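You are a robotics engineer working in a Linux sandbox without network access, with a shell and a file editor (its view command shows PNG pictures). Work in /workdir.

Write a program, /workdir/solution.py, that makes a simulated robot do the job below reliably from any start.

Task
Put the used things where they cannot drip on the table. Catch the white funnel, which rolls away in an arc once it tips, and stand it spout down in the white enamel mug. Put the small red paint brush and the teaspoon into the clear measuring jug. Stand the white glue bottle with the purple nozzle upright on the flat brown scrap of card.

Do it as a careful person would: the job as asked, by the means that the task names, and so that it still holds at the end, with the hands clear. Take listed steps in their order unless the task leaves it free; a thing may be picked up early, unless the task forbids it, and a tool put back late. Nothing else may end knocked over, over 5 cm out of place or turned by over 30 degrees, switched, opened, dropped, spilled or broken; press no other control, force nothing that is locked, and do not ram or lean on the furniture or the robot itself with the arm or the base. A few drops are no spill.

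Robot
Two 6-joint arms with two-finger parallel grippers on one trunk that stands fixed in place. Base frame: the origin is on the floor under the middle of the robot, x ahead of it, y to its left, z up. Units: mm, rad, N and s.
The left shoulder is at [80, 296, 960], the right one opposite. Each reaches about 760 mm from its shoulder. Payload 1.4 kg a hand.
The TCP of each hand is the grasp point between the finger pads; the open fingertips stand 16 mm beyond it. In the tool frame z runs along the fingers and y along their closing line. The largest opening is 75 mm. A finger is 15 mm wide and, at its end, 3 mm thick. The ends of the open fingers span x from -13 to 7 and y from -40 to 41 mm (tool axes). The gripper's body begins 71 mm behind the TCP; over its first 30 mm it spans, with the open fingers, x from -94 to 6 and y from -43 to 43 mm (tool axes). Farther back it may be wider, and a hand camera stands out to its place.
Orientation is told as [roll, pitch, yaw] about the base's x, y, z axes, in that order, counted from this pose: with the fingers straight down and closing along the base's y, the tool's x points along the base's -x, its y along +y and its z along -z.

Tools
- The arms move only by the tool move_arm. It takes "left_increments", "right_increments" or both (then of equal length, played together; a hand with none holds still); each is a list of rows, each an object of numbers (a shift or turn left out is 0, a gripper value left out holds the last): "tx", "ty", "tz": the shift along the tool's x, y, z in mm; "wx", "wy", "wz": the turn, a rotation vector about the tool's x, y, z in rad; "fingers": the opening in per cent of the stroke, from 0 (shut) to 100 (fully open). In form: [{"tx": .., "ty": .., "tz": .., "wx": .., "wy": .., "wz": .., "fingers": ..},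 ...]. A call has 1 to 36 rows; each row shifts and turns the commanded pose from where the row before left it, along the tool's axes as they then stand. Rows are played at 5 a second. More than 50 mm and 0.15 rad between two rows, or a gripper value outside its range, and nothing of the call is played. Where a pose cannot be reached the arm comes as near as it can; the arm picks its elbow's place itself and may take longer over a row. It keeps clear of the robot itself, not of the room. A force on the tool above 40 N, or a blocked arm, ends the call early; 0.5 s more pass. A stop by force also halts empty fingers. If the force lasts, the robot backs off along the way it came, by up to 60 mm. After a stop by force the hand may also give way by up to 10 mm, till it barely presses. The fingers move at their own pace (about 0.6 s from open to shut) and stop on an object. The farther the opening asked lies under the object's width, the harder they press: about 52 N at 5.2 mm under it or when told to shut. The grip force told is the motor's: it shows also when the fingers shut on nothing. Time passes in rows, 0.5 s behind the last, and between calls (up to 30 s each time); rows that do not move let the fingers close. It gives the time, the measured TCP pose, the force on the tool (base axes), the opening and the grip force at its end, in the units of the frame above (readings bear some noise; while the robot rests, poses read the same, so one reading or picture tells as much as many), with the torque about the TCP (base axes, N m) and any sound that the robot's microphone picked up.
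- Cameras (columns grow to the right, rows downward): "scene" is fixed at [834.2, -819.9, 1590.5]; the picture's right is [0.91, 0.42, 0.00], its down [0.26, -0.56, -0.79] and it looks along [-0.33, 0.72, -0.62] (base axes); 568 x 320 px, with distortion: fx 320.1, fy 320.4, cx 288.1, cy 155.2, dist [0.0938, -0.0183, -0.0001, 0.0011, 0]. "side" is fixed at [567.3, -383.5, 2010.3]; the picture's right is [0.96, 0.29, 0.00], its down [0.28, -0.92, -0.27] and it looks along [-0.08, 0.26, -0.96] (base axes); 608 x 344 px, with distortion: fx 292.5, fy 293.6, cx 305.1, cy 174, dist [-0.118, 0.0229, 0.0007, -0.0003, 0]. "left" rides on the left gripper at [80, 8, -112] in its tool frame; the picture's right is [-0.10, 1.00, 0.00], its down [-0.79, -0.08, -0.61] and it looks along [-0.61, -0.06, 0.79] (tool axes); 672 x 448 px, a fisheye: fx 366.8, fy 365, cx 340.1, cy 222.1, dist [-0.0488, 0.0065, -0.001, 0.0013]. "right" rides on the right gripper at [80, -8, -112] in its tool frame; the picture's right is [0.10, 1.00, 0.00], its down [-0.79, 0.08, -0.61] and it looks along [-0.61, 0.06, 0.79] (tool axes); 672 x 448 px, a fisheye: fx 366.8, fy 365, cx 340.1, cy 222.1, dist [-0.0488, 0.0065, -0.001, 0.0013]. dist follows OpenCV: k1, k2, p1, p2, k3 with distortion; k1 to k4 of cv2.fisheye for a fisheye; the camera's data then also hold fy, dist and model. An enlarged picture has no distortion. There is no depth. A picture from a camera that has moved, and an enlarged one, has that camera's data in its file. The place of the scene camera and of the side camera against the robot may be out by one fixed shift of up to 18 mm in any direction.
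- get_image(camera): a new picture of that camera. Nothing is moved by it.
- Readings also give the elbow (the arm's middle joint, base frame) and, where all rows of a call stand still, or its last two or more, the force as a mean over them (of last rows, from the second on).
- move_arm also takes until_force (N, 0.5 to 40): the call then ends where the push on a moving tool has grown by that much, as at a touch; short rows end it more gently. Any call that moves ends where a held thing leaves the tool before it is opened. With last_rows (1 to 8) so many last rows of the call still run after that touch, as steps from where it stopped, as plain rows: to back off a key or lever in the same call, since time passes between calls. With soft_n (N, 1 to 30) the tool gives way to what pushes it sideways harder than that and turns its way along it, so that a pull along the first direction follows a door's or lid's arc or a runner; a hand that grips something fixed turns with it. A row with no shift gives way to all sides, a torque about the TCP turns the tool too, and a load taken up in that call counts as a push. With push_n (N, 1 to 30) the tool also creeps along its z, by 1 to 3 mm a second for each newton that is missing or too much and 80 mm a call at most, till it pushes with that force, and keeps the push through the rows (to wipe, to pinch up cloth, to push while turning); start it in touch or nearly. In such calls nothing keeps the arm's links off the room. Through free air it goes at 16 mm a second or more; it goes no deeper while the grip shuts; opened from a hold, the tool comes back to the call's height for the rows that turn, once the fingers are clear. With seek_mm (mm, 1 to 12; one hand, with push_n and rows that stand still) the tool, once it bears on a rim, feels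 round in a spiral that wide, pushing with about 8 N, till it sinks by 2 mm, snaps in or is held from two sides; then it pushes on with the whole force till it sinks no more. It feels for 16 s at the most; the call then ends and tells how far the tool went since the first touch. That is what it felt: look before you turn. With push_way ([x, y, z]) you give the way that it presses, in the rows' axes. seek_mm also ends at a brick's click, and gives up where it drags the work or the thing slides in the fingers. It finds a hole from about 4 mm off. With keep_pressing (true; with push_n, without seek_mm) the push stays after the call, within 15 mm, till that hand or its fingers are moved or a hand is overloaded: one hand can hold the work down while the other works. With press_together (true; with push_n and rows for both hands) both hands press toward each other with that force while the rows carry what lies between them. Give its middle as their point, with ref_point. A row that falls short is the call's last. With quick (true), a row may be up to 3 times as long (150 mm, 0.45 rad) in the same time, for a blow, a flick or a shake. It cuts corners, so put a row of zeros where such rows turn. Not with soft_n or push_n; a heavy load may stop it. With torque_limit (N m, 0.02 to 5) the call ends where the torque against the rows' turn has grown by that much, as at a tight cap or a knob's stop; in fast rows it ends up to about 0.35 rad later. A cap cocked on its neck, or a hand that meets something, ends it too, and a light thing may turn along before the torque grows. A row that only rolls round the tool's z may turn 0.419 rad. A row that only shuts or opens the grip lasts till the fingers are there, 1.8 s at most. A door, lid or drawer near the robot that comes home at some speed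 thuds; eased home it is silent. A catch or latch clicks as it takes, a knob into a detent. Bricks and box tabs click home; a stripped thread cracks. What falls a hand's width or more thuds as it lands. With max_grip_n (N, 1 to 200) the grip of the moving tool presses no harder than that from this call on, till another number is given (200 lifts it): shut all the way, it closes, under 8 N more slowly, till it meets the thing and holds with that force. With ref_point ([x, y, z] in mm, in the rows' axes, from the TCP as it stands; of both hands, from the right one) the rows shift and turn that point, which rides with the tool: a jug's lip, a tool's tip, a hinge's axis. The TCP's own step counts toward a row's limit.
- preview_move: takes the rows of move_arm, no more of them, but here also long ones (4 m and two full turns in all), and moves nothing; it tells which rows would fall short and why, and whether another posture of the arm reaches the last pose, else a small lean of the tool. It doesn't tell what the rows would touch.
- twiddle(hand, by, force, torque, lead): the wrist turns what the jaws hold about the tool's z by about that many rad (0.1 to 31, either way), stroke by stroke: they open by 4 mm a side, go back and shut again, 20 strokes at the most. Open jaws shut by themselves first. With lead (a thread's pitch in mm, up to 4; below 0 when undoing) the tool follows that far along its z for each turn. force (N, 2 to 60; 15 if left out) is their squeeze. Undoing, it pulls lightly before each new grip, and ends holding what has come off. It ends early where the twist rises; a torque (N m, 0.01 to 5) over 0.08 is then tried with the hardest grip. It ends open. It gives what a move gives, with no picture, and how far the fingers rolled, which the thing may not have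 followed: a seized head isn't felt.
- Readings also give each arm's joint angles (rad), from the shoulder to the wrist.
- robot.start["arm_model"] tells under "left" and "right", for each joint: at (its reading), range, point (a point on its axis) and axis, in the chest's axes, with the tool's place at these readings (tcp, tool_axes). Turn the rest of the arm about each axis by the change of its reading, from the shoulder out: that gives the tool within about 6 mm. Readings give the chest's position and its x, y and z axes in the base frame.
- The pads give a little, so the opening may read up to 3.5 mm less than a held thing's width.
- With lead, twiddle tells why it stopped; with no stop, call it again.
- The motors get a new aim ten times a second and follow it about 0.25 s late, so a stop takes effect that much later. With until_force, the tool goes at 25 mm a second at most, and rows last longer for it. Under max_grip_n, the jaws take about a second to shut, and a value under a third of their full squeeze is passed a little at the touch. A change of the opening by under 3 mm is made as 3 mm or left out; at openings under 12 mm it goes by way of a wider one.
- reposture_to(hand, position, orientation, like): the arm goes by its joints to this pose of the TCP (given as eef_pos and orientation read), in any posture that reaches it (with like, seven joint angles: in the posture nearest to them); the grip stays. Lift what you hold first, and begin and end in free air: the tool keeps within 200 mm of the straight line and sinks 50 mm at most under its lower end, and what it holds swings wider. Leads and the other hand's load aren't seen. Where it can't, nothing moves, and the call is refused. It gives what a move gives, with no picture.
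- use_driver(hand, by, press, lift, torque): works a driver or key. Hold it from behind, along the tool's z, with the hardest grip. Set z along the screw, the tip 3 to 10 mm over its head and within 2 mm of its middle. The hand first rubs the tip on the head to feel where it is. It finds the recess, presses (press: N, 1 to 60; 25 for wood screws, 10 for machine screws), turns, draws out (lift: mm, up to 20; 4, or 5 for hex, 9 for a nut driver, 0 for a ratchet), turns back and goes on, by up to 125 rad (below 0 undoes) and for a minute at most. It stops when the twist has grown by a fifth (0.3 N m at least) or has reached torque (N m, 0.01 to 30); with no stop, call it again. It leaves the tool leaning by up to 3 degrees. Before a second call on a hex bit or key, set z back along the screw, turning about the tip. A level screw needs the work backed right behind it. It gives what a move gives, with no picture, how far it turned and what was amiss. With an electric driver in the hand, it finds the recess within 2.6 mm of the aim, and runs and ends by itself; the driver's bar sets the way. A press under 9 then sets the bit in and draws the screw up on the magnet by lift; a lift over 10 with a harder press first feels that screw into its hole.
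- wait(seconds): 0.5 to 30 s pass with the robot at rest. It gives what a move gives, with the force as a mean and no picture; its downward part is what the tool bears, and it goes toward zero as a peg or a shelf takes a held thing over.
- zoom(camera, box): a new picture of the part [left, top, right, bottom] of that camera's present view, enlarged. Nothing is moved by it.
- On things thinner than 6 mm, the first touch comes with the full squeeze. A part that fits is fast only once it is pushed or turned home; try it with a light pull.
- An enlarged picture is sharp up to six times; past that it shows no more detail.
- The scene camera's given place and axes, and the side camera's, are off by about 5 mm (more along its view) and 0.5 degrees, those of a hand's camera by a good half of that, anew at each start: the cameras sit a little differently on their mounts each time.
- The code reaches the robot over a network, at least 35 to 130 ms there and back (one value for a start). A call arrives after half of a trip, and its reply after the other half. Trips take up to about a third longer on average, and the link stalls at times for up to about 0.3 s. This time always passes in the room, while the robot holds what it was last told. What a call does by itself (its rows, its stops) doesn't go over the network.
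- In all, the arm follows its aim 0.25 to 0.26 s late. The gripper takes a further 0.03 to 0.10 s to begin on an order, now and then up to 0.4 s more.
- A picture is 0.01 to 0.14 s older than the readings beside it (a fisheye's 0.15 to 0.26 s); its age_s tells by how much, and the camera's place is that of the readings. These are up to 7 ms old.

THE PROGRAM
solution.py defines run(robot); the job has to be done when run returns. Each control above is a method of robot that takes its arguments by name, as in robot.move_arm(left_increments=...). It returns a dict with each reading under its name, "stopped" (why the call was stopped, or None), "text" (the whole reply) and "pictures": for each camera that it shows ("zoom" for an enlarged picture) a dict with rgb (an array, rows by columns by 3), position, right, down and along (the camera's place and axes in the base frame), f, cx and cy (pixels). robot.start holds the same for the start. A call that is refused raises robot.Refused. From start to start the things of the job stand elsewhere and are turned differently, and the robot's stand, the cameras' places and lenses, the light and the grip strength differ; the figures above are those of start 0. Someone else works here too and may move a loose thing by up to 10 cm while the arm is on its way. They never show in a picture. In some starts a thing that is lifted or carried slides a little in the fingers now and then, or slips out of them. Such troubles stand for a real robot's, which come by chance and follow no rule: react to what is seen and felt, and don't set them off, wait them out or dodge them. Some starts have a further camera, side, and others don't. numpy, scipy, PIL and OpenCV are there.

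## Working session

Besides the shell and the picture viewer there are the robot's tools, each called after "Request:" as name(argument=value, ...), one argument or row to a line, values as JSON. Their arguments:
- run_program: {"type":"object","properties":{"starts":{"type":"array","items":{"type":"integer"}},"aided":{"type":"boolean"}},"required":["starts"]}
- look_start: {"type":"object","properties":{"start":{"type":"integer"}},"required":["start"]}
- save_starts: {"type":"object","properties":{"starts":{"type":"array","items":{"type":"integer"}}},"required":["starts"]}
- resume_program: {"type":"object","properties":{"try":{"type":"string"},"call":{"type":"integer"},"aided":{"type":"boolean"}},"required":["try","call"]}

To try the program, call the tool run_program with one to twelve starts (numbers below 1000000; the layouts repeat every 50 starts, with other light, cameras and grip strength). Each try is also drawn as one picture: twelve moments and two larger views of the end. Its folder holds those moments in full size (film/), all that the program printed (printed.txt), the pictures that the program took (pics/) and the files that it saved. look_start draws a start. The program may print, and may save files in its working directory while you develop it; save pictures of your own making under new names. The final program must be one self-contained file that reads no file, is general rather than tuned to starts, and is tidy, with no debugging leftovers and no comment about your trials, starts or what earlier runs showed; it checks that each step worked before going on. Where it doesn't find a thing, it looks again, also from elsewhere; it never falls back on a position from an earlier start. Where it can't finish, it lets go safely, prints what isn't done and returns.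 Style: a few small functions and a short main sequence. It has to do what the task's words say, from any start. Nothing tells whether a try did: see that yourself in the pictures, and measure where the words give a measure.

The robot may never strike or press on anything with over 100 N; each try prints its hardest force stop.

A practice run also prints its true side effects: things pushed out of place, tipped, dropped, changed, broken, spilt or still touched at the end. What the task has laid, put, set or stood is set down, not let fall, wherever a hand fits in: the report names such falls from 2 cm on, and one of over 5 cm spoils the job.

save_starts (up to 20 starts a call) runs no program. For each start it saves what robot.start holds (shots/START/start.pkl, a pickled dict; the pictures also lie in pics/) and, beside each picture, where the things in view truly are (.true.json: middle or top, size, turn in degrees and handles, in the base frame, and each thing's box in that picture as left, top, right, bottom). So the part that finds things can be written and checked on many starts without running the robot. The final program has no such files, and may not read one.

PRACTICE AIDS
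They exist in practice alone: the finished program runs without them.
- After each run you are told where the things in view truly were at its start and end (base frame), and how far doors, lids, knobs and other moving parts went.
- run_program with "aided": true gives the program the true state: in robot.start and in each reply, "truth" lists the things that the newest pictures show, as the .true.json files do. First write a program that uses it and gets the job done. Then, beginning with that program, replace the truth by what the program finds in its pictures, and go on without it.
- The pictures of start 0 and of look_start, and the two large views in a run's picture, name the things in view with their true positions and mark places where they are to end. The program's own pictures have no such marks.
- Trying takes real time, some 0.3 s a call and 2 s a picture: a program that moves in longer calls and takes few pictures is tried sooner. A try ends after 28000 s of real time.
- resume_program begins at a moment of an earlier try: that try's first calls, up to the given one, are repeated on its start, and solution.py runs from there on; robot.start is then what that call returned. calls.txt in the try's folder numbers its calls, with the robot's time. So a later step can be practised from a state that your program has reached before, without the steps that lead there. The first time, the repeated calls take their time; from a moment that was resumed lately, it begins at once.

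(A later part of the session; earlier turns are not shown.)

```bash
cd /workdir; cat src/d_motion.py src/e_cell.py
```

```text
# ---------------------------------------------------------------- moving

ROBOT_BODY = np.vstack([lattice((0, 150), (-220, 220), (900, 900), 20), lattice((-30, 50), (-40, 40), (900, 1700), 25)])


def between(a, b, share):
    """Poses on the straight way from a to b."""
    return a @ from_six(np.multiply.outer(share, to_six(inv(a) @ b)))


class Arm:
    """One arm with its calibration, its commanded pose and what it holds."""

    def __init__(self, robot, hand):
        self.robot, self.hand, self.reply = robot, hand, robot.start
        self.command = read_pose(robot.start, hand)
        self.offset, self.trim = np.zeros(6), shift()
        self.mount = self.given_mount = inv(self.command) @ picture_pose(robot.start["pictures"][hand])
        self.thing = self.hold = self.grip = None  # the held thing, the tool's pose in its frame, the kind of grip

    def read_joints(self):
        return inverse(self.hand, read_pose(self.reply, self.hand))

    def joints(self):
        return self.read_joints() + self.offset

    def aimed_joints(self):
        return inverse(self.hand, self.command) + self.offset

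    def pose(self):
        return self.trim @ forward(self.hand, self.joints())

    def width(self):
        return self.reply[self.hand + "_grip_width"]

    def balls(self, q=None, opening=None):
        return arm_balls(self.hand, self.joints() if q is None else q, self.width() if opening is None else opening)

    def send(self, rows):
        self.reply = self.robot.move_arm(**{self.hand + "_increments": rows})
        stopped = self.reply["stopped"] or next((key for key in self.reply if "out of reach" in key), None)
        if stopped:
            self.command = read_pose(self.reply, self.hand)
            raise Trouble(f"the {self.hand} arm stopped: {stopped}")

    def play(self, way, speed):
        """Follow way(share), which gives joint angles, with a soft start and end."""
        for count in range(3, 400):
            share = np.linspace(0, 1, count + 1)
            poses = forward(self.hand, way(share ** 2 * (3 - 2 * share)) - self.offset)
            poses[0] = self.command
            steps = to_six(inv(poses[:-1]) @ poses[1:])
            if norm(steps[1:, :3]).max() < speed / 5 and norm(steps[1:, 3:]).max() < min(0.13, speed / 1400):
                break
        rows = [dict(zip(("tx", "ty", "tz", "wx", "wy", "wz"), step.tolist())) for step in steps]
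        for first in range(0, count, 36):
            self.command = poses[min(first + 36, count)]
            self.send(rows[first:first + 36])

    def swing(self, goal, speed=200):
        """Move by the joints, keeping up what the command leads by to bear a load."""
        start, self.trim = self.aimed_joints(), shift()
        goal = np.clip(goal + (start - self.joints()) * (self.thing == "bottle"), JOINT_LOW, JOINT_HIGH)
        self.play(lambda share: start + np.outer(share, goal - start), speed)

    def slide(self, aim, speed=60):
        """Move the commanded pose on a straight line, to that of these joint angles."""
        start, goal = forward(self.hand, np.array([self.aimed_joints(), aim]))
        self.play(lambda share: np.clip(inverse(self.hand, between(start, goal, share)), JOINT_LOW, JOINT_HIGH), speed)

    def solve(self, pose):
        return inverse(self.hand, inv(self.trim) @ pose)

    def nudge(self, goal, speed):
        """Slide by what is missing to a pose, so that the command keeps its lead against friction and load."""
        self.slide(self.aimed_joints() + self.solve(goal) - self.joints(), speed)

    def reach(self, goal, speed=60, within=6, nudges=1):
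        """Go to a pose in short stages and take out the error that is left. If something blocks the way, go back."""
        start, stages = self.aimed_joints(), int(gap(self.pose(), goal) / 55) + 1
        for pose in between(self.pose(), goal, np.minimum(np.arange(1, stages + nudges + 1) / stages, 1)):
            self.nudge(pose, speed)
            if gap(self.pose(), goal) < within:
                return
            if norm((self.command - read_pose(self.reply, self.hand))[:3, 3]) > 32 + 45 * (self.thing == "bottle"):
                self.slide(start)
                raise Trouble(f"something is in the way of the {self.hand} arm")

    def fingers(self, opening):
        self.send([{"fingers": float(np.clip(opening / 0.75, 0, 100))}])

    def holding(self):
        """Whether the fingers still have their thing; the bottle's nozzle alone gives no hold."""
        return self.thing is not None and self.width() > (20 if self.thing == "bottle" else 0.7)


class Space:
    """Free space for one arm among a cloud of obstacle points."""

    def __init__(self, arm, cloud):
        self.arm, self.tree = arm, cKDTree(np.vstack([cloud, ROBOT_BODY]), 32)
        self.load = apply(inv(arm.hold), SPARSE[arm.thing]) if arm.thing else np.zeros((0, 3))

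    def gaps(self, centres, radii, limit=45):
        return np.minimum(self.tree.query(centres, distance_upper_bound=limit + np.max(radii))[0] - radii, limit)

    def hand_room(self, q, opening=None, touching=0, limit=45):
        """Least gap of the arm from obstacles and table; so many of its first balls may just touch the table."""
        centres, radii = self.arm.balls(q, opening)
        centres, radii = centres[..., :-2, :], radii[:-2]
        gaps = [self.gaps(centres[..., part, :], radii[part], limit).min(-1) for part in (radii < 12, radii >= 12)]
        heights = centres[..., 2] - TABLE - radii
        heights[..., :touching] = 4 * (heights[..., :touching] + 6)
        return np.min(gaps + [heights.min(-1)], 0)

    def room(self, q):
        """Least gap of the arm and of what it holds."""
        load = apply(forward(self.arm.hand, q), self.load)
        return np.minimum(self.hand_room(q), np.minimum(self.gaps(load, 2), load[..., 2] - TABLE).min(-1, initial=99))

    def route(self, goal):
        """Joint waypoints from where the arm is to goal; only near these two may the way be tight."""
        start = self.arm.joints()
        ends = np.array([start, goal])
        tight = self.room(ends) - 4

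        def clear(a, b):
            q = np.linspace(a, b, int(abs(b - a).max() / 0.035) + 3)
            least = np.minimum(need, (tight + need * norm(q[:, None] - ends)).min(1))
            return (self.room(q[2::4]) >= least[2::4]).all() and (self.room(q) >= least).all()

        for need, spread in ((35, 0.25), (25, 0.45), (12, 0.6)):
            if clear(start, goal):
                return [goal]
            vias = start + RNG.uniform(-0.1, 1.1, (300, 1)) * (goal - start) + RNG.normal(size=(300, 6)) * spread
            vias = vias[(joint_room(vias) > 0.05) & (self.room(vias) > need + 5)]
            firsts, lasts = [], []
            for via in vias[np.argsort(norm(vias - start) + norm(vias - goal))[:60]]:
                out, home = clear(start, via), clear(goal, via)
                if out and home:
                    return [via, goal]
                firsts, lasts = firsts + [via] * int(out), lasts + [via] * int(home)
            for a, b in product(firsts[:8], lasts[:8]):
                if clear(a, b):
                    return [a, b, goal]
        raise Trouble(f"no clear way for the {self.arm.hand} arm")


# ---------------------------------------------------------------- the work cell

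PARKED = np.array([-0.25, -0.75, 1.85, 1.2, 0, 0])  # joint angles of the right arm; the left mirrors them
SURVEY = np.array([[0.67, 0.15, 1.27, 1.41, -0.45, -1.88], [-0.24, 0.49, 0.72, 1.4, 0.34, -1.83],
                   [0.37, 0.1, 1.1, 1.44, -0.12, 0.38], [-0.19, 0.21, 1.33, 0.93, 0.41, 1.87],
                   [-0.56, 0.52, 0.93, 1.09, 0.67, 1.85]])
UNSEEN = np.vstack([lattice((330, 660), (-700, 700), (1055, 1055), 20), lattice((660, 660), (-700, 700), (1055, 1260), 20)])
WORK_AREA = lattice((340, 800), (-620, 560), (TABLE, TABLE + 140), 35)
NEARBY = 135  # how far around its last place a thing is looked for at first
HOME = {"funnel": "mug", "brush": "jug", "spoon": "jug", "bottle": "card"}


def mirrored(hand, q):
    return q * np.where([True, False, False, False, True, True], -SIDE[hand], 1)


def charted(views):
    return [view for view in views if view.charted]


class Cell:
    """The arms, the cameras and what is known about the things on the table."""

    def __init__(self, robot):
        self.robot = robot
        self.arms = {hand: Arm(robot, hand) for hand in SIDE}
        self.fixed = {name: picture_pose(robot.start["pictures"][name])
                      for name in ("side", "scene") if name in robot.start["pictures"]}
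        self.chart, self.first_views, self.built, self.fixtures = None, [], None, UNSEEN
        self.things, self.done, self.laid = {}, set(), {name: [] for name in HOME}

    def other(self, arm):
        return self.arms["left" if arm.hand == "right" else "right"]

    def holder(self, name):
        return next((arm for arm in self.arms.values() if arm.thing == name), None)

    def where(self, name):
        arm = self.holder(name)
        return arm.pose() @ inv(arm.hold) if arm else self.things[name]

    def cloud(self, arm, carried=None):
        """Obstacle points for an arm: as things are, or as they will be once it carries a thing alone."""
        other = self.other(arm)
        centres, radii = other.balls(mirrored(other.hand, PARKED) if carried else None)
        skin = (centres[:, None] + radii[:, None, None] * BALL).reshape(-1, 3)
        things = np.vstack([self.fixtures] + [apply(self.where(name), SHAPES[name])
                                              for name in self.things if name not in (carried, arm.thing, "card")])
        floors = [norm(things - self.things[name][:3, 3]) < 50 for name in ("mug", "jug") if name in self.things]
        return np.vstack([things[~(np.any(floors, 0) & (things[:, 2] < TABLE + 8) & (carried is not None))], skin])

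    def travel(self, arm, goal):
        for q in Space(arm, self.cloud(arm)).route(goal):
            arm.swing(q)

    def park(self, arm):
        if abs(arm.joints() - mirrored(arm.hand, PARKED)).max() > 0.2:
            self.travel(arm, mirrored(arm.hand, PARKED))

    def masked(self, view):
        for arm in self.arms.values():
            centres, radii = arm.balls()
            if view.camera == arm.hand:
                own = hand_balls(arm.width())
                own = own[own[:, 2] > -100]
                view.hide(apply(view.pose @ inv(arm.mount), own[:, :3]), own[:, 3] + 2.5)
            else:
                view.hide(centres, radii + 7)
        return view

    def hand_view(self, arm):
        """A new view from a hand. If it fits the chart, it trims the arm's pose."""
        arm.reply = self.robot.wait(seconds=0.5)
        plain = forward(arm.hand, arm.joints()) @ arm.mount
        view = View(self.robot.get_image(camera=arm.hand)["pictures"][arm.hand], arm.hand, plain)
        view.joints = arm.read_joints()
        self.masked(view)
        view.charted = self.chart is not None and register([view], self.chart, (5, 0.015), 600)
        if view.charted:
            arm.trim = view.pose @ inv(plain)
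        view.pose = arm.trim @ plain
        return view

    def fixed_views(self, points):
        """Enlarged pictures from the fixed cameras that together show the points."""
        views = []
        for name, pose in self.fixed.items():
            picture = self.robot.start["pictures"][name]
            full, local = np.array(picture["rgb"].shape[1::-1]), apply(inv(pose), points)
            pixels = cv2.projectPoints(local, np.zeros(3), np.zeros(3), lens_matrix(picture),
                                       np.array(picture.get("dist", np.zeros(5)), float))[0][:, 0]
            pixels = pixels[((pixels > 0) & (pixels < full)).all(1) & (norm(local[:, :2]) < 1.4 * local[:, 2])]
            if not len(pixels):
                continue
            size = full / np.clip(np.median(norm(local)) / picture["f"] / 1.15, 1.5, 5)
            low, span = pixels.min(0), np.ptp(pixels, axis=0) + 1
            counts = np.ceil(span / size / 0.97)
            for tile in np.unique((pixels - low) // (span / counts), axis=0):
                corner = np.clip(low + (tile + 0.5) * span / counts - size / 2, 0, full - size)
                zoom = self.robot.zoom(camera=name, box=np.r_[corner, corner + size].tolist())["pictures"]["zoom"]
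                views.append(self.masked(View(zoom, name, pose)))
        return views

    def look(self, points=WORK_AREA):
        return [self.hand_view(arm) for arm in self.arms.values()] + self.fixed_views(points)

    def raise_arms(self):
        for arm in self.arms.values():
            pose = arm.pose()
            arm.slide(arm.solve(shift(z=max(1015 - pose[2, 3], 0)) @ pose), 150)
            arm.swing(np.r_[arm.joints()[0], PARKED[1:]])
            arm.swing(mirrored(arm.hand, PARKED))

    def tour(self):
        """Hand views from all over the table."""
        views = []
        for arm in self.arms.values():
            for q in SURVEY:
                self.travel(arm, mirrored(arm.hand, q))
                views.append(self.hand_view(arm))
            self.park(arm)
        return views

    def calibrate(self, fixed, views):
        """Bring all cameras and both arms into agreement on the wood grain, as one fixed camera sees it."""
        main, *others = self.fixed
        for doubt, tries in (((10, 0.05), 4000), ((3, 0.008), 200), (None, 0)):
            self.chart = grain_map([view for view in fixed if view.camera == main])[0]
            if not tries:
                break
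            sightings = [view for view in views if register([view], self.chart, doubt, tries)]
            if any(sum(view.camera == hand for view in sightings) < 2 for hand in SIDE):
                raise Trouble("the hand cameras could not be calibrated")
            self.fixed[main] = calibrate(self.arms, sightings, self.fixed[main], (doubt[0], 0.008 if tries > 200 else 0.002))
            for view in fixed + views:
                arm = self.arms.get(view.camera)
                view.pose = forward(arm.hand, view.joints + arm.offset) @ arm.mount if arm else self.fixed[view.camera]
        for view in views:
            view.charted = register([view], self.chart, (3, 0.008), 200)
        for name in others:
            tiles = [view for view in fixed if view.camera == name]
            if tiles and register(tiles, self.chart, (8, 0.01), 600):
                self.fixed[name] = tiles[0].pose

    def survey(self):
        """Views of the table from all sides. The first ones calibrate and show what is built up on it."""
        fixed, views = self.fixed_views(WORK_AREA), self.tour()
        if self.built is None:
            self.calibrate(fixed, views)
            self.first_views, self.built = fixed, built_up(fixed + views)
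            rows, columns = np.nonzero((self.built > cv2.erode(self.built.astype(np.uint8), disc(15)))[::6, ::6])
            self.fixtures = np.vstack([cells_to_points(6 * rows, 6 * columns, TABLE + z) for z in range(0, 370, 10)])
            block = search("block", charted(fixed + views), self.free_cells("block", 0, FAR))
            self.things.update({"block": block.pose} if block.match > SURE else {})
        return fixed + views

    def loose(self):
        """The things that are still to be moved or to take something up."""
        return [name for name in PARTS if any(name in job for job in HOME.items() if job[0] not in self.done)]

    def free_cells(self, name, centre, radius):
        """Where on the table, within a circle, the middle of a thing could be."""
        taken = self.built.astype(np.uint8)
        for other in set(self.things) - {name, "card"}:
            points = apply(self.where(other), SHAPES[other])
            cells = (points[points[:, 2] < TABLE + 40, 1::-1] - [AREA[2], AREA[0]]) / CELL
            if len(cells):
                cv2.fillConvexPoly(taken, cv2.convexHull(cells.astype(np.int32)), 1)
        taken[:20] = taken[-40:] = taken[:, :40] = taken[:, -20:] = 1
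        near = norm((cells_to_points(*np.indices(taken.shape), 0) - centre)[..., :2]) < radius
        return near & (cv2.dilate(taken, disc(17)) == 0)

    def locate(self, name, views, radius=NEARBY):
        """Whether a thing is seen on the table: where it was, else around there. What stands in it moves along."""
        old, views = self.things.get(name), charted(views)
        if old is None:
            found = search(name, views, self.free_cells(name, 0, FAR))
        else:
            found = fit_resting(name, old, views)
            if found.match < SURE:
                other = search(name, views, self.free_cells(name, middle(name, old), radius))
                lookalike = match(name, other.pose, self.first_views)
                found = other if other.match > max(found.match, lookalike, SEEN) + 0.07 else found
            if upright(found.pose) and name != "bottle" and gap(found.pose, old) > 8:
                found = settle(name, found.pose, views)
        if found.match > SEEN:
            self.things[name] = found.pose
            for content in self.done:
                if HOME[content] == name:
                    self.things[content] = found.pose @ inv(old) @ self.things[content]
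        return found.match > SEEN
```

```bash
cd /workdir; cat src/g_plans.py
```

```text
# ---------------------------------------------------------------- grips, goals and plans

BACK = shift(z=-55)  # from a grip to where the approach begins and the retreat ends
LIFT = shift(-12, 0, 50)
FINGER_BALLS = 24
ANY = (-np.pi, np.pi)

# hold: the tool's pose in the thing's frame; down and above: the thing's poses in the goal's frame
Plan = namedtuple("Plan", "merit arm name grip goal hold down above")


class Family:
    """Poses with their costs, made from parameters that lie between limits."""

    def __init__(self, make, *limits, **facts):
        self.make, (self.low, self.high) = make, np.reshape(limits, (-1, 2)).T
        self.__dict__.update(facts)

    def __call__(self, shares):
        return self.make(*(self.low + np.clip(shares, 0, 1) * (self.high - self.low)).T)


def across(height, azimuth, lean, flip):
    """A pinch across the thing's axis; at lean 0 the fingers point down that axis."""
    return shift(z=height) @ turn("z", azimuth) @ turn("y", lean) @ DOWN @ turn("z", np.pi * (flip > 0))


def by_handle(height, side, lean, flip):
    """A flat handle rolls over unless both fingertips are level."""
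    askew = np.interp(abs(np.sin(side)), (0, 0.06, 0.2, 0.6), (0, 2, 35, 50))
    return across(height, side, lean, flip), askew + 3 * abs(lean - 1.5)


def by_spout(height, azimuth, lean, flip):
    return across(height, azimuth, lean, flip), 3 * abs(lean - 2.1)


def by_rim(azimuth, swing, flip):
    wall = turn("z", azimuth) @ shift(52.5, 0, 113) @ turn("y", 0.45) @ turn("x", swing)
    return wall @ DOWN @ turn("z", np.pi / 2 * np.sign(flip)), 8 * abs(swing)


def by_body(height, lean, flip):
    return across(height, 0, lean, flip), 0.1 * height - 8


def by_cap(azimuth, lean, flip):
    return across(141, azimuth, lean, flip), 15


SPOUT = Family(by_spout, (24, 30), ANY, (1.6, 2.7), (-1, 1), opening=60, width=(7, 21))
RIM = Family(by_rim, (0.7, 5.6), (-0.6, 0.6), (-1, 1), opening=42, width=(1.5, 14))
GRIPS = {
    "funnel": [RIM, SPOUT],
    "brush": [Family(by_handle, (146, 152), (-0.4, 0.4), (0.85, 2.3), (-1, 1), opening=50, width=(15, 29))],
    "spoon": [Family(by_handle, (100, 122), (face - 0.4, face + 0.4), (0.85, 2.3), (-1, 1), opening=32, width=(4, 12))
              for face in (0, np.pi)],
    "bottle": [Family(by_body, (75, 94), (-1.6, 1.6), (-1, 1), opening=75, width=(32, 48)),
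               Family(by_cap, ANY, (0.5, 1.6), (-1, 1), opening=70, width=(22, 34))],
}


def stood(x, y, z, azimuth, lean, spin):
    return shift(x, y, z) @ turn("z", azimuth) @ turn("y", lean) @ turn("z", spin)


def in_mug(azimuth, lean, spin):
    return stood(0, 0, 7, azimuth, lean, spin), 0


def in_jug(x, y, z, azimuth, lean, spin):
    return stood(x, y, z, azimuth, lean, spin), 0.4 * (z - 8) + np.maximum(z - 20, 0)


def against_far_wall(offset, z, azimuth, lean, spin):
    pose, cost = in_jug(offset * np.cos(azimuth), offset * np.sin(azimuth), z, azimuth, lean, spin)
    return pose, cost + 3 * abs(azimuth) + 0.15 * (25 - offset) + 4 * abs(np.sin(spin))


def on_card(x, y, spin):
    return inv(RESTS["card"][0][0]) @ stood(x, y, 3, 0, 0, spin), 0.15 * abs(x) + 0.6 * abs(y)


GOALS = {
    "funnel": Family(in_mug, ANY, (0, 0.06), ANY, base="mug", rise=92, sway=0.7),
    "brush": Family(against_far_wall, (-25, 25), (8, 30), (-2, 2), (0.12, 0.45), ANY, base="jug", rise=158, sway=0.6),
    "spoon": Family(in_jug, (-36, 36), (-36, 36), (8, 36), ANY, (0, 0.6), ANY, base="jug", rise=158, sway=0.6),
    "bottle": Family(on_card, (-24, 24), (-14, 14), ANY, base="card", rise=60, sway=0.1),
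}


def offered(taker):
    """The funnel in the air between the arms, its mouth toward the taker."""
    def make(x, y, z, azimuth, lean, spin):
        side = SIDE[taker.hand]
        return stood(x, side * y, z, side * azimuth, lean, spin), 8 * abs(azimuth - 2.3) + 8 * abs(lean - 1.4)
    return Family(make, (440, 520), (-70, 10), (1080, 1180), (1.9, 2.6), (1.0, 1.8), ANY, base=None, rise=0, sway=0)


def handy(name, giver, taker, tried):
    """On the table before the taker, in line with its reach and away from the places already tried."""
    def make(x, y, z, yaw, way, spin):
        dx, dy, way = x - 60, y - 300 * SIDE[taker.hand], (way > 0) * (len(RESTS[name]) - 1)
        askew = abs(np.cos(yaw - np.arctan2(dy, dx) + np.pi / 2 * (name == "bottle"))) * (name != "funnel")
        rests = np.array([rest for rest, _ in RESTS[name]])
        cost = 30 * askew + 0.15 * abs(np.hypot(dx, dy) - 430) + 25 * way * (name != "spoon") + 1.5 * (z - 1)
        cost += 8 * (giver is not taker) + sum(30 * np.exp(-(np.hypot(x - a, y - b) / 80) ** 2) for a, b, _ in tried)
        return on_table(x, y, yaw) @ shift(z=z) @ rests[way] @ turn("z", spin * (name == "funnel")), cost
    return Family(make, (430, 560), (-360, 360), (1, 22), ANY, (-1, 1), ANY, base=None, rise=50, sway=0)


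def frame(cell, goal):
    """The frame in which a goal is given; how a round vessel is turned doesn't count."""
    pose = cell.things[goal.base] if goal.base else shift()
    return shift(*pose[:3, 3]) if upright(pose) else pose


def above_table(tool):
    """Draw tool poses back till the fingertips are no lower than the table."""
    tips = apply(tool, vec([7, 7, -8, -8], [6, -6, 6, -6], 16))[..., 2].min(-1)
    return tool @ shift(z=-np.minimum(np.maximum(TABLE - tips, 0) / np.maximum(-tool[..., 2, 2], 0.3), 16))


def raised(arm, thing, rise, sway):
    """A thing's poses lifted, and leant about its origin toward the arm."""
    x, y, z = thing[:, :3, 3].T
    pivot = shift(x, y, z) @ turn("z", np.arctan2(y - 300 * SIDE[arm.hand], x - 60))
    return shift(z=rise) @ pivot @ turn("y", -sway) @ inv(pivot) @ thing


def within_wall(down, above):
    """Whether a long thing stays inside the jug's wall all the way down."""
    axis = apply(between(down, above, np.linspace(0, 0.8, 5)), vec(0, 0, np.arange(0, 150, 14)))
    return ((axis[..., 2] > 150) | (norm(axis[..., :2]) < 54)).all((0, 2))


def safety(grip, empty, laden, tool, hover, load=None):
    """How much room, in mm, an arm has: laden between these tool poses and hover, empty on the way straight back."""
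    way = between(tool, hover, np.linspace(0, 1, 4))
    q = inverse(laden.arm.hand, np.concatenate([way, [tool, tool @ BACK]]))
    room = np.minimum(100 * joint_room(q).min(0), 16)
    for space, part, opening in ((empty, q[4:], grip.opening), (laden, q[:4], np.mean(grip.width))):
        good = room > 2
        room[good] = np.minimum(room[good], space.hand_room(part[:, good], opening, FINGER_BALLS, 14).min(0) + 2)
    if load is not None:
        good = room > 2
        room[good] = np.minimum(room[good], 1.5 * laden.gaps(apply(way[:, good], load[good]), 1, 11).min((0, 2)))
    return room - 30 * (~good)


def plan(cell, arm, name, grip, goal):
    """The best way to take a thing, unless it is held already, and to bring it to a goal. No way has merit -inf."""
    pose, base, count = cell.where(name), frame(cell, goal), len(grip.low)
    here, there = Space(arm, cell.cloud(arm)), Space(arm, cell.cloud(arm, name))

    def weigh(x):
        (hold, cost), (down, extra) = grip(x[:, :count]), goal(x[:, count:-1])
        room, sway = np.full((2, len(x)), 16.0), np.clip(x[:, -1], 0, 1) * goal.sway
        if arm.thing:
            hold, cost = np.array([arm.hold] * len(x)), 0
        else:
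            tool = above_table(pose @ hold)
            hold, room[0] = inv(pose) @ tool, safety(grip, here, there, tool, LIFT @ tool)
        above, good = raised(arm, base @ down, goal.rise, sway), room[0] > 2
        if goal.base == "jug":
            good &= within_wall(down, inv(base) @ above)
        room[1] = -200
        room[1, good] = safety(grip, there, there, (base @ down @ hold)[good], (above @ hold)[good],
                               apply(inv(hold[good]), SPARSE[name]))
        merit = (room + 2 * np.minimum(room - 9, 0) + 3 * np.minimum(room - 5, 0)).sum(0) - cost - extra - 5 * sway
        return merit, room.min(0), hold, down, inv(base) @ above

    x = evolve(lambda x: weigh(x)[0], RNG.uniform(size=(2500, count + len(goal.low) + 1)), 0.18, 20, 160, 16, 0.83)[0]
    merit, room, *poses = (column[0] for column in weigh(x[None]))
    return Plan(merit if room > 3 else -np.inf, arm, name, grip, goal, *poses)


def choose(cell, name, give_up=False):
    """A plan that brings a thing to its place; else one that hands it over, or lays it where it is easier to take."""
    near, holder = cell.arms["left" if cell.things[HOME[name]][1, 3] > 0 else "right"], cell.holder(name)
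    taker, tried = cell.other(near) if name == "funnel" else near, cell.laid[name]
    ways = [(holder, holder.grip)] if holder else list(product(cell.arms.values(), GRIPS[name]))
    stages = [[(arm, grip, GOALS[name]) for arm, grip in ways],
              [(arm, grip, offered(near)) for arm, grip in ways if grip is SPOUT and arm is not near],
              [(arm, grip, handy(name, arm, taker, tried)) for arm, grip in ways]]
    job = Plan(-np.inf, *[None] * 7)
    for options in stages[2 * give_up:]:
        job = best([job] + [plan(cell, arm, name, grip, goal) for arm, grip, goal in options])
        if job.merit > 8 - 12 * len(tried) - 8 * bool(holder):
            break
    if job.merit == -np.inf:
        raise Trouble(f"no way to move the {name}")
    return job
```

```bash
cd /workdir; cat src/h_skills.py; cat dev/hooks.py
```

```text
# ---------------------------------------------------------------- steps

# How far a held thing may be from where it was last seen, in tool axes: if it has kept still, and if it has slid.
STEADY, SLID = (2.5, 1.5, 2.5, 0.015, 0.025, 0.015), (7, 2, 7, 0.03, 0.15, 0.03)
PRESS = 5  # how far below the table the fingertips aim for the thin spoon
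LEANS = {"funnel": [(-10, 0.3)], "brush": [(-36, 0.57), (-10, 0.42), (20, 0.22)], "spoon": [(-40, 0.72), (-5, 0.42)]}


def around(*poses):
    return np.vstack([pose[:3, 3] + 120 * BALL for pose in poses])


def own_view(arm, views):
    return next(view for view in views if view.camera == arm.hand)


def check_hold(cell, arm, views):
    """See that the thing is still held, and how it now sits between the fingers."""
    if not arm.holding():
        raise Trouble(f"the {arm.thing} is no longer held")
    own = own_view(arm, views)
    if not own.charted:
        change = displacement(arm.thing, cell.where(arm.thing), charted(views)).pose
        arm.trim, own.pose = change @ arm.trim, change @ own.pose
    tool, views = arm.pose(), [view for view in views if view.charted or view is own]
    found = fit(arm.thing, tool @ inv(arm.hold), views, tool, STEADY)
    for pivot in (0, 0.15, -0.15, 0.4, -0.4, 0.7, -0.7):
        if found.match < SURE or not pivot:
            other = fit(arm.thing, tool @ turn("y", pivot) @ inv(arm.hold), views, tool, SLID)
            found = best([found, other._replace(match=other.match - 0.06 - 0.2 * abs(pivot))])
    if found.match > 0.25:
        arm.hold = inv(found.pose) @ tool


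def sight(cell, arm, name):
    """Where a thing is that the arm is about to take. If the chart can't trim the arm, the thing does."""
    views, giver = cell.look(around(cell.where(name))), cell.other(arm)
    if giver.thing:
        check_hold(cell, giver, views)
    seen, own = giver.thing or cell.locate(name, views), own_view(arm, views)
    found = displacement(name, cell.where(name), [own])
    if not seen and found.match < SEEN:
        raise Trouble(f"the {name} is not to be seen")
    if not own.charted:
        arm.trim = inv(found.pose) @ arm.trim
    return cell.where(name)


def take(cell, job):
    """Approach the thing in two stages with a look after each, and close the fingers on it."""
    arm, planned = job.arm, cell.where(job.name) @ job.hold
    arm.fingers(job.grip.opening)
    cell.travel(arm, inverse(arm.hand, planned @ BACK))
    arm.grip = job.grip
    for short, within in ((22, 4), (6, 2)):
        pose = sight(cell, arm, job.name)
        tool = above_table(pose @ job.hold)
        if gap(tool, planned) > 15:
            raise Trouble(f"the {job.name} has moved")
        arm.reach(tool @ shift(z=-short), 50, within, 2)
    arm.reach(shift(z=-PRESS * (job.name == "spoon")) @ tool, 30, 2)
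    arm.fingers(0)
    if not job.grip.width[0] < arm.width() < job.grip.width[1]:
        raise Trouble(f"the fingers missed the {job.name}")
    hold = inv(pose) @ arm.pose()
    arm.thing, arm.hold = job.name, hold @ shift(y=(inv(hold) @ job.hold)[1, 3])


def pick_up(cell, name):
    job = choose(cell, name)
    take(cell, job)
    job.arm.reach(LIFT @ job.arm.pose())
    check_hold(cell, job.arm, cell.look(around(job.arm.pose())))


def check_way(cell, job, pose):
    """Look at the held thing and its goal. Returns the tool pose that now brings it to a pose in the goal's frame."""
    views = cell.look(around(job.arm.pose(), frame(cell, job.goal) @ job.down))
    check_hold(cell, job.arm, views)
    if job.goal.base:
        load = apply(cell.where(job.name), SPARSE[job.name])
        for view in views:
            view.hide(load, np.full(len(load), 8.0))
        cell.locate(job.goal.base, views)
    return frame(cell, job.goal) @ pose @ job.arm.hold


def carry(cell, name, give_up=False):
    """Bring the held thing above its next goal, anew whenever the goal or the hold turns out to have changed."""
    for _ in range(4):
        job = choose(cell, name, give_up)
        planned = frame(cell, job.goal) @ job.above @ job.hold
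        cell.travel(job.arm, inverse(job.arm.hand, planned))
        job.arm.reach(planned)
        if gap(check_way(cell, job, job.above), planned) < 12:
            return job
    raise Trouble(f"the {name} does not keep still")


def let_go(arm):
    """Open the fingers, lift them off whatever they may touch, and draw back along them."""
    grip, arm.grip, arm.thing = arm.grip, None, None
    arm.fingers(grip.opening)
    lifted = shift(z=8) @ arm.pose()
    arm.slide(arm.solve(lifted))
    arm.slide(arm.solve(lifted @ BACK))


def set_down(cell, job):
    """Lower the thing, rest its weight and let go. Outside the deep jug there is a last look just before it lands."""
    arm, hover, tool = job.arm, job.arm.aimed_joints(), frame(cell, job.goal) @ job.down @ job.arm.hold
    try:
        above = frame(cell, job.goal) @ job.above @ arm.hold
        arm.reach(above)
        arm.reach(between(tool, above, 20 / job.goal.rise))
        if job.goal.base != "jug":
            planned, tool = tool, check_way(cell, job, job.down)
            if gap(tool, planned) > 25:
                raise Trouble(f"the {job.name} or its goal has moved")
    except Trouble:
        arm.slide(hover)
        if job.goal.base == "jug":
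            give_up(cell, job.name)
        raise
    arm.nudge(shift(z=6) @ tool, 30)
    arm.nudge(tool, 30)
    if job.goal.base != "jug":
        arm.slide(arm.solve(shift(z=-3) @ tool), 30)
    cell.things[job.name] = landed(job.name, frame(cell, job.goal) @ job.down)
    let_go(arm)
    cell.park(arm)


def hand_over(cell, giver):
    """The other arm takes the offered funnel by its rim."""
    job = plan(cell, cell.other(giver), giver.thing, RIM, GOALS[giver.thing])
    if job.merit == -np.inf:
        raise Trouble(f"no way to hand the {job.name} over")
    take(cell, job)
    let_go(giver)
    cell.park(giver)
    check_hold(cell, job.arm, cell.look(around(job.arm.pose())))


def in_place(cell, name, lost=False):
    """Whether a thing that has left the hand is seen in its place. If not, it is looked for on the table."""
    home = cell.things[HOME[name]]
    views = charted(cell.survey() if lost else cell.look(around(home)))
    if name == "bottle":
        if not cell.locate(name, views):
            return False
        foot = (RESTS["card"][0][0] @ inv(home) @ cell.things[name])[:2, 3]
        return upright(cell.things[name]) and (abs(foot) < (45, 28)).all()
    poses = [home @ turn("z", azimuth) @ stood(x, 0, 5, 0, lean, 0)
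             for azimuth in np.arange(12) * np.pi / 6 for x, lean in LEANS[name]]
    found = best(fit(name, pose, views, pose @ shift(z=80), (9, 9, 4, 0.12, 0.12, 0.4)) for pose in poses)
    if found.match < SURE:
        stray = search(name, views if lost else cell.look(), cell.free_cells(name, home[:3, 3], FAR if lost else 250))
        if stray.match > max(found.match, SEEN if lost else SURE):
            cell.things[name] = stray.pose
            return False
    if found.match > (0.33 if lost else 0.2):
        cell.things[name] = found.pose
        return True
    return False


def free_hands(cell):
    """Open and park the hands that hold nothing, and look for what has slipped out of them."""
    for arm in cell.arms.values():
        if arm.thing:
            arm.fingers(0)
        if not arm.holding():
            lost = arm.thing
            cell.things.pop(lost, None)
            if arm.grip:
                let_go(arm)
            cell.park(arm)
            if lost and in_place(cell, lost, True):
                cell.done.add(lost)


def update(cell, name):
    """Find the things again: from where the arms are parked, else from all sides."""
    def enough(views, radius):
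        return needed <= {thing for thing in cell.loose() if cell.locate(thing, views, radius)}

    needed = {name, HOME[name]}
    if not (needed <= set(cell.things) and enough(cell.look(), NEARBY) or enough(cell.survey(), FAR)):
        raise Trouble(f"the {name} or the {HOME[name]} is not to be seen")


def deliver(cell, name):
    """One go at a thing: to its place, into the other hand, or to where it is easier to take."""
    free_hands(cell)
    if name in cell.done:
        return
    if not cell.holder(name):
        update(cell, name)
        pick_up(cell, name)
    job = carry(cell, name)
    if not job.goal.rise:
        return hand_over(cell, job.arm)
    set_down(cell, job)
    if job.goal is not GOALS[name]:
        cell.laid[name].append(middle(name, cell.things[name]))
    elif in_place(cell, name):
        cell.done.add(name)


def give_up(cell, name):
    """Lay a thing that can't be delivered as it is held on a free part of the table."""
    free_hands(cell)
    if cell.holder(name):
        set_down(cell, carry(cell, name, True))


def put_down(cell, name):
    """As the last resort, lower a thing straight down and let go."""
    arm = cell.holder(name)
    if arm:
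        cell.things[name] = landed(name, cell.where(name))
        try:
            arm.slide(arm.solve(cell.things[name] @ arm.hold), 40)
        finally:
            let_go(arm)
    free_hands(cell)


def run(robot):
    cell = Cell(robot)
    cell.raise_arms()
    for name in HOME:
        for step in [deliver] * 10 + [give_up] * 2 + [put_down]:
            try:
                if name not in cell.done:
                    step(cell, name)
            except (Trouble, robot.Refused) as trouble:
                print(f"{name}: {trouble}")
    for name in HOME:
        if name not in cell.done:
            print(f"Not done: the {name} is not in its place.")

# ================= development hooks (not part of the final program)
import pickle as _pk, time as _tm, traceback as _tb
_LOGF=open('log.txt','w'); _N=[0]; _CELL=[None]; _TRUTH={}; _T0=_tm.time()
_NAMES={'funnel':'funnel','mug':'enamel mug','jug':'measuring jug','bottle':'glue bottle','brush':'paint brush','spoon':'teaspoon','card':'scrap card'}
def _fmt(x):
    if isinstance(x,np.ndarray): return '['+' '.join('%.1f'%v if abs(v)<100 else '%.0f'%v for v in x.ravel())+']'
    if isinstance(x,float): return '%.2f'%x
    return str(x)
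def LOG(*a):
    c=_CELL[0]; t=max(x.reply['t'] for x in c.arms.values()) if c else 0
    print('%4.0f %4.0f'%(t,_tm.time()-_T0),*map(_fmt,a),file=_LOGF,flush=True)
def _centre(name,pose):
    p=SHAPES[name]; return apply(pose,((p.min(0)+p.max(0))/2)[None])[0]
def _vs(name,pose):
    t=_TRUTH.get(_NAMES[name])
    if not t: return ''
    return 'err '+_fmt(_centre(name,pose)-np.array(t['centre']))+' true tilt %s yaw %s low %.0f'%(t['tilt'],t['yaw'],t['foot_top_z'][0]-880)
class _Robot:
    def __init__(s,r): s._r=r; s.start=r.start; s.Refused=r.Refused
    def __getattr__(s,k):
        f=getattr(s._r,k)
        def g(**kw):
            r=f(**kw); t=r.get('truth') if k in('zoom','get_image') else None
            if t: _TRUTH.update({x['name']:x for x in (t['things'] if isinstance(t,dict) else t)})
            if k=='move_arm':
                for key in r:
                    if 'sound' in key or 'heard' in key: LOG('   SOUND',key,r[key])
            return r
        return g
def _dump(views,tag):
    c=_CELL[0]; _N[0]+=1
    vs=[{**{k:v for k,v in x.__dict__.items() if k not in('cues','rgb','clear')},'jpg':cv2.imencode('.jpg',x.rgb,[1,96,cv2.IMWRITE_JPEG_SAMPLING_FACTOR,cv2.IMWRITE_JPEG_SAMPLING_FACTOR_444])[1],'png':cv2.imencode('.png',np.clip(x.clear,0,FAR).astype(np.uint16))[1]} for x in views]
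    _pk.dump(dict(tag=tag,views=vs,truth=dict(_TRUTH),things=dict(c.things),done=set(c.done),built=None if c.built is None else np.packbits(c.built),arms={h:dict(pose=a.pose(),joints=a.joints(),offset=a.offset,mount=a.mount,thing=a.thing,hold=a.hold,width=a.width()) for h,a in c.arms.items()}),open('look%03d.pkl'%_N[0],'wb'))
def _wrap(owner,key,after=None,before=None):
    f=getattr(owner,key) if isinstance(owner,type) else owner[key]
    def g(*a,**k):
        m=before(*a,**k) if before else None
        try: r=f(*a,**k)
        except Trouble as e:
            if not getattr(e,'told',0): LOG('!! TROUBLE in',key,':',e); e.told=1
            raise
        if after: after(m,r,*a,**k)
        return r
    if isinstance(owner,type): setattr(owner,key,g)
    else: owner[key]=g
_G=globals()
_wrap(Cell,'__init__',lambda m,r,c,robot:_CELL.__setitem__(0,c))
def _a_look(m,r,c,*a):
    tag=[f.name for f in _tb.extract_stack() if f.name not in('g','_a_look','<lambda>')][-2:]
    _dump(r,tag); LOG('  look',_N[0],*tag,len(r),*[('%s %s'%(h[0],_fmt(x.pose()[:3,3]-forward(h,x.joints())[:3,3])) if v.charted else h[0]+' --') for (h,x),v in zip(c.arms.items(),r)])
_wrap(Cell,'look',_a_look,lambda *a:_TRUTH.clear())
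def _a_built(m,r,c): _dump(r,['survey']); LOG('survey dumped',_N[0],len(r),'uncharted',len(r)-len(charted(r)))
_wrap(Cell,'survey',_a_built)
_LAST=[]
_wrap(_G,'fit_resting',lambda m,r,*a:_LAST.append(r))
def _b_loc(c,n,v,*a): _LAST.clear(); return c.things.get(n)
def _a_loc(old,r,c,n,v,*a):
    if not r: return LOG('   locate',n,'UNSEEN',*[float(f.match) for f in _LAST[:1]],'best %.2f'%max(f.match for f in _LAST))
    ms=[f.match for f in _LAST if f.pose is c.things[n]]; far=[f.match for f in _LAST if norm(middle(n,f.pose)-middle(n,c.things[n]))>25]
    LOG('   locate',n,float(ms[0]),'first %.2f false %.2f'%(_LAST[0].match,max(far,default=0)) if len(_LAST)>1 else '','moved %.1f'%norm(middle(n,old)-middle(n,c.things[n])) if old is not None else middle(n,c.things[n]),_vs(n,c.things[n]))
_wrap(Cell,'locate',_a_loc,_b_loc)
_FITS=[]
_wrap(_G,'fit',lambda m,r,*a,**k:_FITS.append(r))
def _b_hold(c,a,v): _FITS.clear(); return a.hold
def _a_hold(old,r,c,a,v):
    d=to_six(inv(a.hold)@old); LOG('   hold',a.thing,'w',float(a.width()),'m',' '.join('%.2f'%f.match for f in _FITS),'change',d[:3],np.degrees(d[3:]),_vs(a.thing,c.where(a.thing)),'est tilt %.0f'%np.degrees(np.arccos(np.clip(c.where(a.thing)[2,2],-1,1))))
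_wrap(_G,'check_hold',_a_hold,_b_hold)
_wrap(_G,'displacement',lambda m,r,n,p,v:(LOG('   displ',*[x.camera for x in v][:3],float(_FITS[-2].match),float(_FITS[-1].match),r.pose[:3,3]),_FITS.clear()))
def _a_plan(m,r,c,*a):
    if r.merit>-np.inf: LOG(' plan',r.name,r.arm.hand,r.grip.make.__name__,r.goal.base or r.goal.rise,float(r.merit),'tool z',(c.where(r.name)@r.hold)[:3,2],(frame(c,r.goal)@r.down@r.hold)[:3,2],'down',(frame(c,r.goal)@r.down)[:3,3],(frame(c,r.goal)@r.down)[:3,2])
_wrap(_G,'plan',_a_plan)
_wrap(Arm,'reach',lambda m,r,a,goal,*x:LOG('    reach',a.hand[0],goal[:3,3]-a.pose()[:3,3],'gap %.1f'%gap(goal,a.pose()),'bias',np.degrees(a.aimed_joints()-a.joints())))
_wrap(Arm,'fingers',lambda m,r,a,o:LOG('    fingers',a.hand[0],o,float(a.width())))
_wrap(Arm,'send'); _wrap(Space,'route',lambda m,r,*a:LOG('    route',len(r)))
for _k in ('take','pick_up','give_up','put_down','carry','set_down','hand_over','let_go','deliver','choose'):
    _wrap(_G,_k,None,lambda *a,_k=_k:LOG(_k.upper(),*[x for x in a if isinstance(x,str)],*[(x.arm.hand,x.grip.make.__name__,x.goal.base) for x in a if isinstance(x,Plan)]))
def _a_in(m,r,c,n,*x): LOG('IN_PLACE',n,r,'unknown') if n not in c.things else LOG('IN_PLACE',n,r,'best %.2f'%max([f.match for f in _FITS if f.pose is c.things[n]] or [0]),_vs(n,c.things[n]),'est tilt %.0f'%np.degrees(np.arccos(np.clip(c.things[n][2,2],-1,1))))
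_wrap(_G,'in_place',_a_in,lambda *a:_FITS.clear())
_run=run
import os as _os, json as _js
_TEST=_js.load(open('/workdir/dev/test.json')).get(_os.getcwd().split('start')[-1],{}) if _os.path.exists('/workdir/dev/test.json') else {}
_send=Arm.send
def _drop_send(a,rows):
    d=_TEST.get('drop')
    if d and a.thing==d[0] and a.grip.make.__name__==d[1] and len(rows)>8 and 'carry' in [f.name for f in _tb.extract_stack()]:
        _TEST.pop('drop'); k=int(len(rows)*d[2]); _send(a,rows[:k]+[{'fingers':70}]); LOG('FORCED DROP at',a.pose()[:3,3])
        a.command=read_pose(a.reply,a.hand); raise Trouble('forced drop')
    return _send(a,rows)
Arm.send=_drop_send
def run(robot):
    LOG(str(_TEST))
    if _TEST.get('noside'): robot.start['pictures'].pop('side',None)
    try: _run(_Robot(robot))
    except BaseException: LOG(_tb.format_exc()); raise
    import resource; LOG('END rss MB',resource.getrusage(0).ru_maxrss//1024)
```

```bash
cd /workdir; ls runs | tr '\n' ' '; echo; grep -h "fingers . 0 " runs/01[5-9]*/log.txt runs/02*/log.txt | awk '{print $6}' | sort -n | awk '$1<4' | uniq -c | tr '\n' ';'; echo; grep -h "IN_PLACE spoon" runs/01[5-9]*/log.txt runs/02*/log.txt | cut -c1-120; cat dev/ed.py; cat dev/t_plan.py
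```

```text
002_start1 005_start0 007_start0 008_start0 008_start10 008_start14 009_start14 010_start12 010_start30 011_start0 011_start11 011_start12 011_start2 011_start24 011_start25 011_start30 011_start33 011_start38 011_start4 011_start44 011_start9 012_start0 013_start0 013_start10 013_start23 013_start5 014_start0 014_start23 015_start0 015_start23 015_start39 015_start44 016_start0 016_start23 016_start39 016_start44 017_start10 017_start20 017_start23 017_start24 017_start29 017_start42 018_start1 018_start10 018_start15 018_start24 018_start29 018_start3 018_start42 018_start8 019_start1 019_start13 019_start17 019_start22 019_start26 019_start27 019_start31 019_start36 019_start41 019_start45 019_start49 019_start7 020_start17 020_start26 020_start31 020_start36 020_start49 020_start7 021_start11 021_start12 021_start2 021_start5 021_start6 021_start9 
     36 0.00;      1 0.20;      1 0.80;      1 1.00;      1 1.30;      3 1.40;      2 1.50;      6 1.80;      8 1.90;      1 2.10;
 607  612 IN_PLACE spoon True best 0.36 err [15.3 3.3 5.1] true tilt 61 yaw 161.0 low -2 est tilt 25
 400  356 IN_PLACE spoon True best 0.32 err [3.9 -1.4 14.5] true tilt 131 yaw 103.0 low 2 est tilt 30
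 371  384 IN_PLACE spoon True best 0.38 err [14.7 -29.2 -8.2] true tilt 72 yaw -143.0 low 1 est tilt 15
 336  352 IN_PLACE spoon True best 0.35 err [-70.9 3.0 -0.4] true tilt 71 yaw -144.0 low 1 est tilt 19
 529  546 IN_PLACE spoon False best 0.46 err [-14.1 -6.7 -1.6] true tilt 176 yaw -154.0 low -3 est tilt 90
 412  556 IN_PLACE spoon False best 0.64 err [9.9 -5.2 -0.6] true tilt 0 yaw 21.0 low 0 est tilt 90
 575  700 IN_PLACE spoon False best 0.60 err [9.6 -7.4 -3.6] true tilt 3 yaw -51.0 low -1 est tilt 90
 446  580 IN_PLACE spoon True best 0.36 err [4.6 14.1 1.7] true tilt 54 yaw 153.0 low -4 est tilt 51
 351  491 IN_PLACE spoon True best 0.43 err [16.7 8.0 2.8] true tilt 65 yaw -168.0 low 0 est tilt 20
 452  613 IN_PLACE spoon True best 0.37 err [-0.8 -12.6 1.7] true tilt 49 yaw -139.0 low -3 est tilt 50
 429  564 IN_PLACE spoon True best 0.40 err [-8.2 -1.7 5.6] true tilt 64 yaw 173.0 low 0 est tilt 33
 416  532 IN_PLACE spoon True best 0.44 err [25.3 13.4 17.4] true tilt 50 yaw -152.0 low -3 est tilt 19
 464  600 IN_PLACE spoon True best 0.39 err [12.3 13.1 10.1] true tilt 57 yaw -151.0 low -2 est tilt 10
 429  546 IN_PLACE spoon True best 0.40 err [30.5 6.9 20.8] true tilt 48 yaw -169.0 low -1 est tilt 32
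 556 1570 IN_PLACE spoon True best 0.45 err [34.2 2.6 13.8] true tilt 57 yaw 179.0 low -1 est tilt 24
 428 1481 IN_PLACE spoon True best 0.37 err [5.5 -6.3 0.8] true tilt 59 yaw -165.0 low -5 est tilt 23
 463 1516 IN_PLACE spoon True best 0.35 err [6.9 13.1 0.4] true tilt 58 yaw 159.0 low -4 est tilt 39
 520 1508 IN_PLACE spoon True best 0.42 err [9.2 -11.7 2.8] true tilt 68 yaw 172.0 low 0 est tilt 18
 610 1615 IN_PLACE spoon False best 0.55 err [-0.9 2.0 -0.6] true tilt 18 yaw 122.0 low -4 est tilt 90
1075 2051 IN_PLACE spoon False best 0.56 err [1.7 -2.8 -0.6] true tilt 5 yaw 125.0 low -1 est tilt 90
 527 1591 IN_PLACE spoon True best 0.39 err [18.0 34.4 5.7] true tilt 56 yaw -161.0 low -3 est tilt 23
 549 1551 IN_PLACE spoon False best 0.52 err [1.0 7.8 -0.6] true tilt 18 yaw 81.0 low -4 est tilt 90
 653 1679 IN_PLACE spoon True best 0.41 err [1.1 6.8 -9.8] true tilt 58 yaw 137.0 low -1 est tilt 41
 405 1409 IN_PLACE spoon True best 0.36 err [16.4 -2.3 -6.5] true tilt 58 yaw -139.0 low -2 est tilt 46
 469  694 IN_PLACE spoon True best 0.34 err [27.2 3.2 -3.7] true tilt 67 yaw -165.0 low -1 est tilt 20
 371  526 IN_PLACE spoon True best 0.43 err [5.4 4.3 -0.6] true tilt 67 yaw -159.0 low -2 est tilt 19
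 387  574 IN_PLACE spoon True best 0.45 err [-2.8 1.7 6.0] true tilt 71 yaw 161.0 low -1 est tilt 24
 400  538 IN_PLACE spoon False best 0.61 err [-4.3 -5.0 0.4] true tilt 176 yaw 113.0 low -3 est tilt 86
 606  738 IN_PLACE spoon False best 0.62 err [-2.8 3.7 -0.6] true tilt 0 yaw -98.0 low 0 est tilt 90
 694  823 IN_PLACE spoon True best 0.34 err [5.1 14.0 8.8] true tilt 50 yaw 132.0 low -4 est tilt 22
 680  771 IN_PLACE spoon False best 0.64 err [-7.0 -4.1 -0.6] true tilt 13 yaw -6.0 low -3 est tilt 90
 822  906 IN_PLACE spoon True best 0.44 err [-7.5 -4.8 -4.4] true tilt 48 yaw -166.0 low -2 est tilt 46
 734  820 IN_PLACE spoon True best 0.34 err [27.9 12.3 7.3] true tilt 52 yaw -119.0 low -3 est tilt 15
 575  648 IN_PLACE spoon True best 0.35 err [4.7 0.8 2.8] true tilt 73 yaw -175.0 low 1 est tilt 22
 530  634 IN_PLACE spoon True best 0.44 err [6.4 -1.1 9.1] true tilt 60 yaw -144.0 low -3 est tilt 20
 562  691 IN_PLACE spoon True best 0.41 err [21.0 12.6 6.4] true tilt 64 yaw -168.0 low 0 est tilt 18
1241 1296 IN_PLACE spoon True best 0.35 err [7.4 -6.1 1.5] true tilt 53 yaw -143.0 low -3 est tilt 48
def sub(path, old, new):
    path='/workdir/'+{'A':'src/a_base.py','B':'src/b_views.py','C':'src/c_shapes.py','S':'src/c_sight.py','D':'src/d_motion.py','E':'src/e_cell.py','G':'src/g_plans.py','H':'src/h_skills.py','K':'dev/hooks.py'}[path]
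    s=open(path).read(); assert s.count(old)==1,(path,old,s.count(old)); open(path,'w').write(s.replace(old,new))
from lib import *
def put(a,q,w=75):
    T=forward(a.hand,q); a.command=T; a.reply=dict(a.reply); a.reply[a.hand+'_eef_pos']=T[:3,3]; a.reply[a.hand+'_orientation']=Rotation.from_matrix((T@DOWN)[:3,:3]).as_euler('xyz'); a.reply[a.hand+'_grip_width']=w
def fake(s):
    r=types.SimpleNamespace(start=pickle.load(open(f'/workdir/shots/{s}/start.pkl','rb')))
    cell=Cell(r); cell.fixtures=np.zeros((0,3))
    for n in NAMES: cell.things[n]=true_pose(s,n)@RESTS[n][0][0]
    for a in cell.arms.values(): put(a,mirrored(a.hand,PARKED))
    return cell
def play(cell,name):
    o=[]
    for k in range(5):
        try: j=choose(cell,name)
        except Trouble: return o+['FAIL']
        a=j.arm; H=j.hold; side=np.arctan2(-H[1,2],-H[0,2])
        o.append('%s%s>%s %.0f'%(a.hand[0],j.grip.make.__name__[3:6],j.goal.base or ('tab' if j.goal.rise else 'air'),j.merit)+(' s%.2f h%.0f'%(side,H[2,3]) if name in('spoon','brush') else '')+(' z%.0f'%j.down[2,3] if j.goal.base=='jug' else ''))
        D=frame(cell,j.goal)@j.down; T=cell.where(name)@H
        o.append('b%.2f/%.2f'%(inverse(a.hand,np.array([T,T@BACK,LIFT@T]))[:,2].min()-CRANK,inverse(a.hand,np.array([D@H,frame(cell,j.goal)@j.above@H]))[:,2].min()-CRANK))
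        if not j.goal.rise:
            a.thing,a.hold,a.grip=name,H,j.grip; put(a,inverse(a.hand,D@H),16); p=plan(cell,cell.other(a),name,RIM,GOALS[name]); o.append('rim %.0f'%p.merit)
            a.thing=a.grip=None; put(a,mirrored(a.hand,PARKED))
            if p.merit==-np.inf: return o+['FAIL']
            j=p; D=frame(cell,j.goal)@j.down
        cell.things[name]=D
        if j.goal is GOALS[name]:
            if name=='brush':
                z=D[:3,2]; az=np.arctan2(z[1],z[0]); off=(j.down[:2,3]@[np.cos(az),np.sin(az)]); cell.things[name]=shift(*D[:2,3],885)@stood(0,0,0,az,np.arctan2(51-off,140),0); o.append('az%.1f o%.0f'%(az,off))
            cell.done.add(name); return o
        cell.laid[name].append(middle(name,D))
    return o+['FAIL']
if __name__=='__main__':
  names=sys.argv[3].split(',') if len(sys.argv)>3 else list(HOME); move=len(sys.argv)>4
  for s in range(int(sys.argv[1]),int(sys.argv[2])):
    cell=fake(s); o=[]; rng=np.random.default_rng(s)
    for n in HOME:
        if n in names:
            if move:
                for _ in range(50):
                    a=rng.uniform(0,6.3); P=shift(80*np.cos(a),80*np.sin(a))@cell.things[n]
                    if min(cKDTree(apply(cell.things[m],SHAPES[m])[:,:2]).query(apply(P,SHAPES[n])[:,:2])[0].min() for m in NAMES if m!=n)>15: cell.things[n]=P; break
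            o.append(n[:3]+': '+' '.join(play(cell,n)))
        elif n=='funnel': cell.things[n]=cell.things['mug']@shift(z=5)
    print(s,' | '.join(o),flush=True)
```

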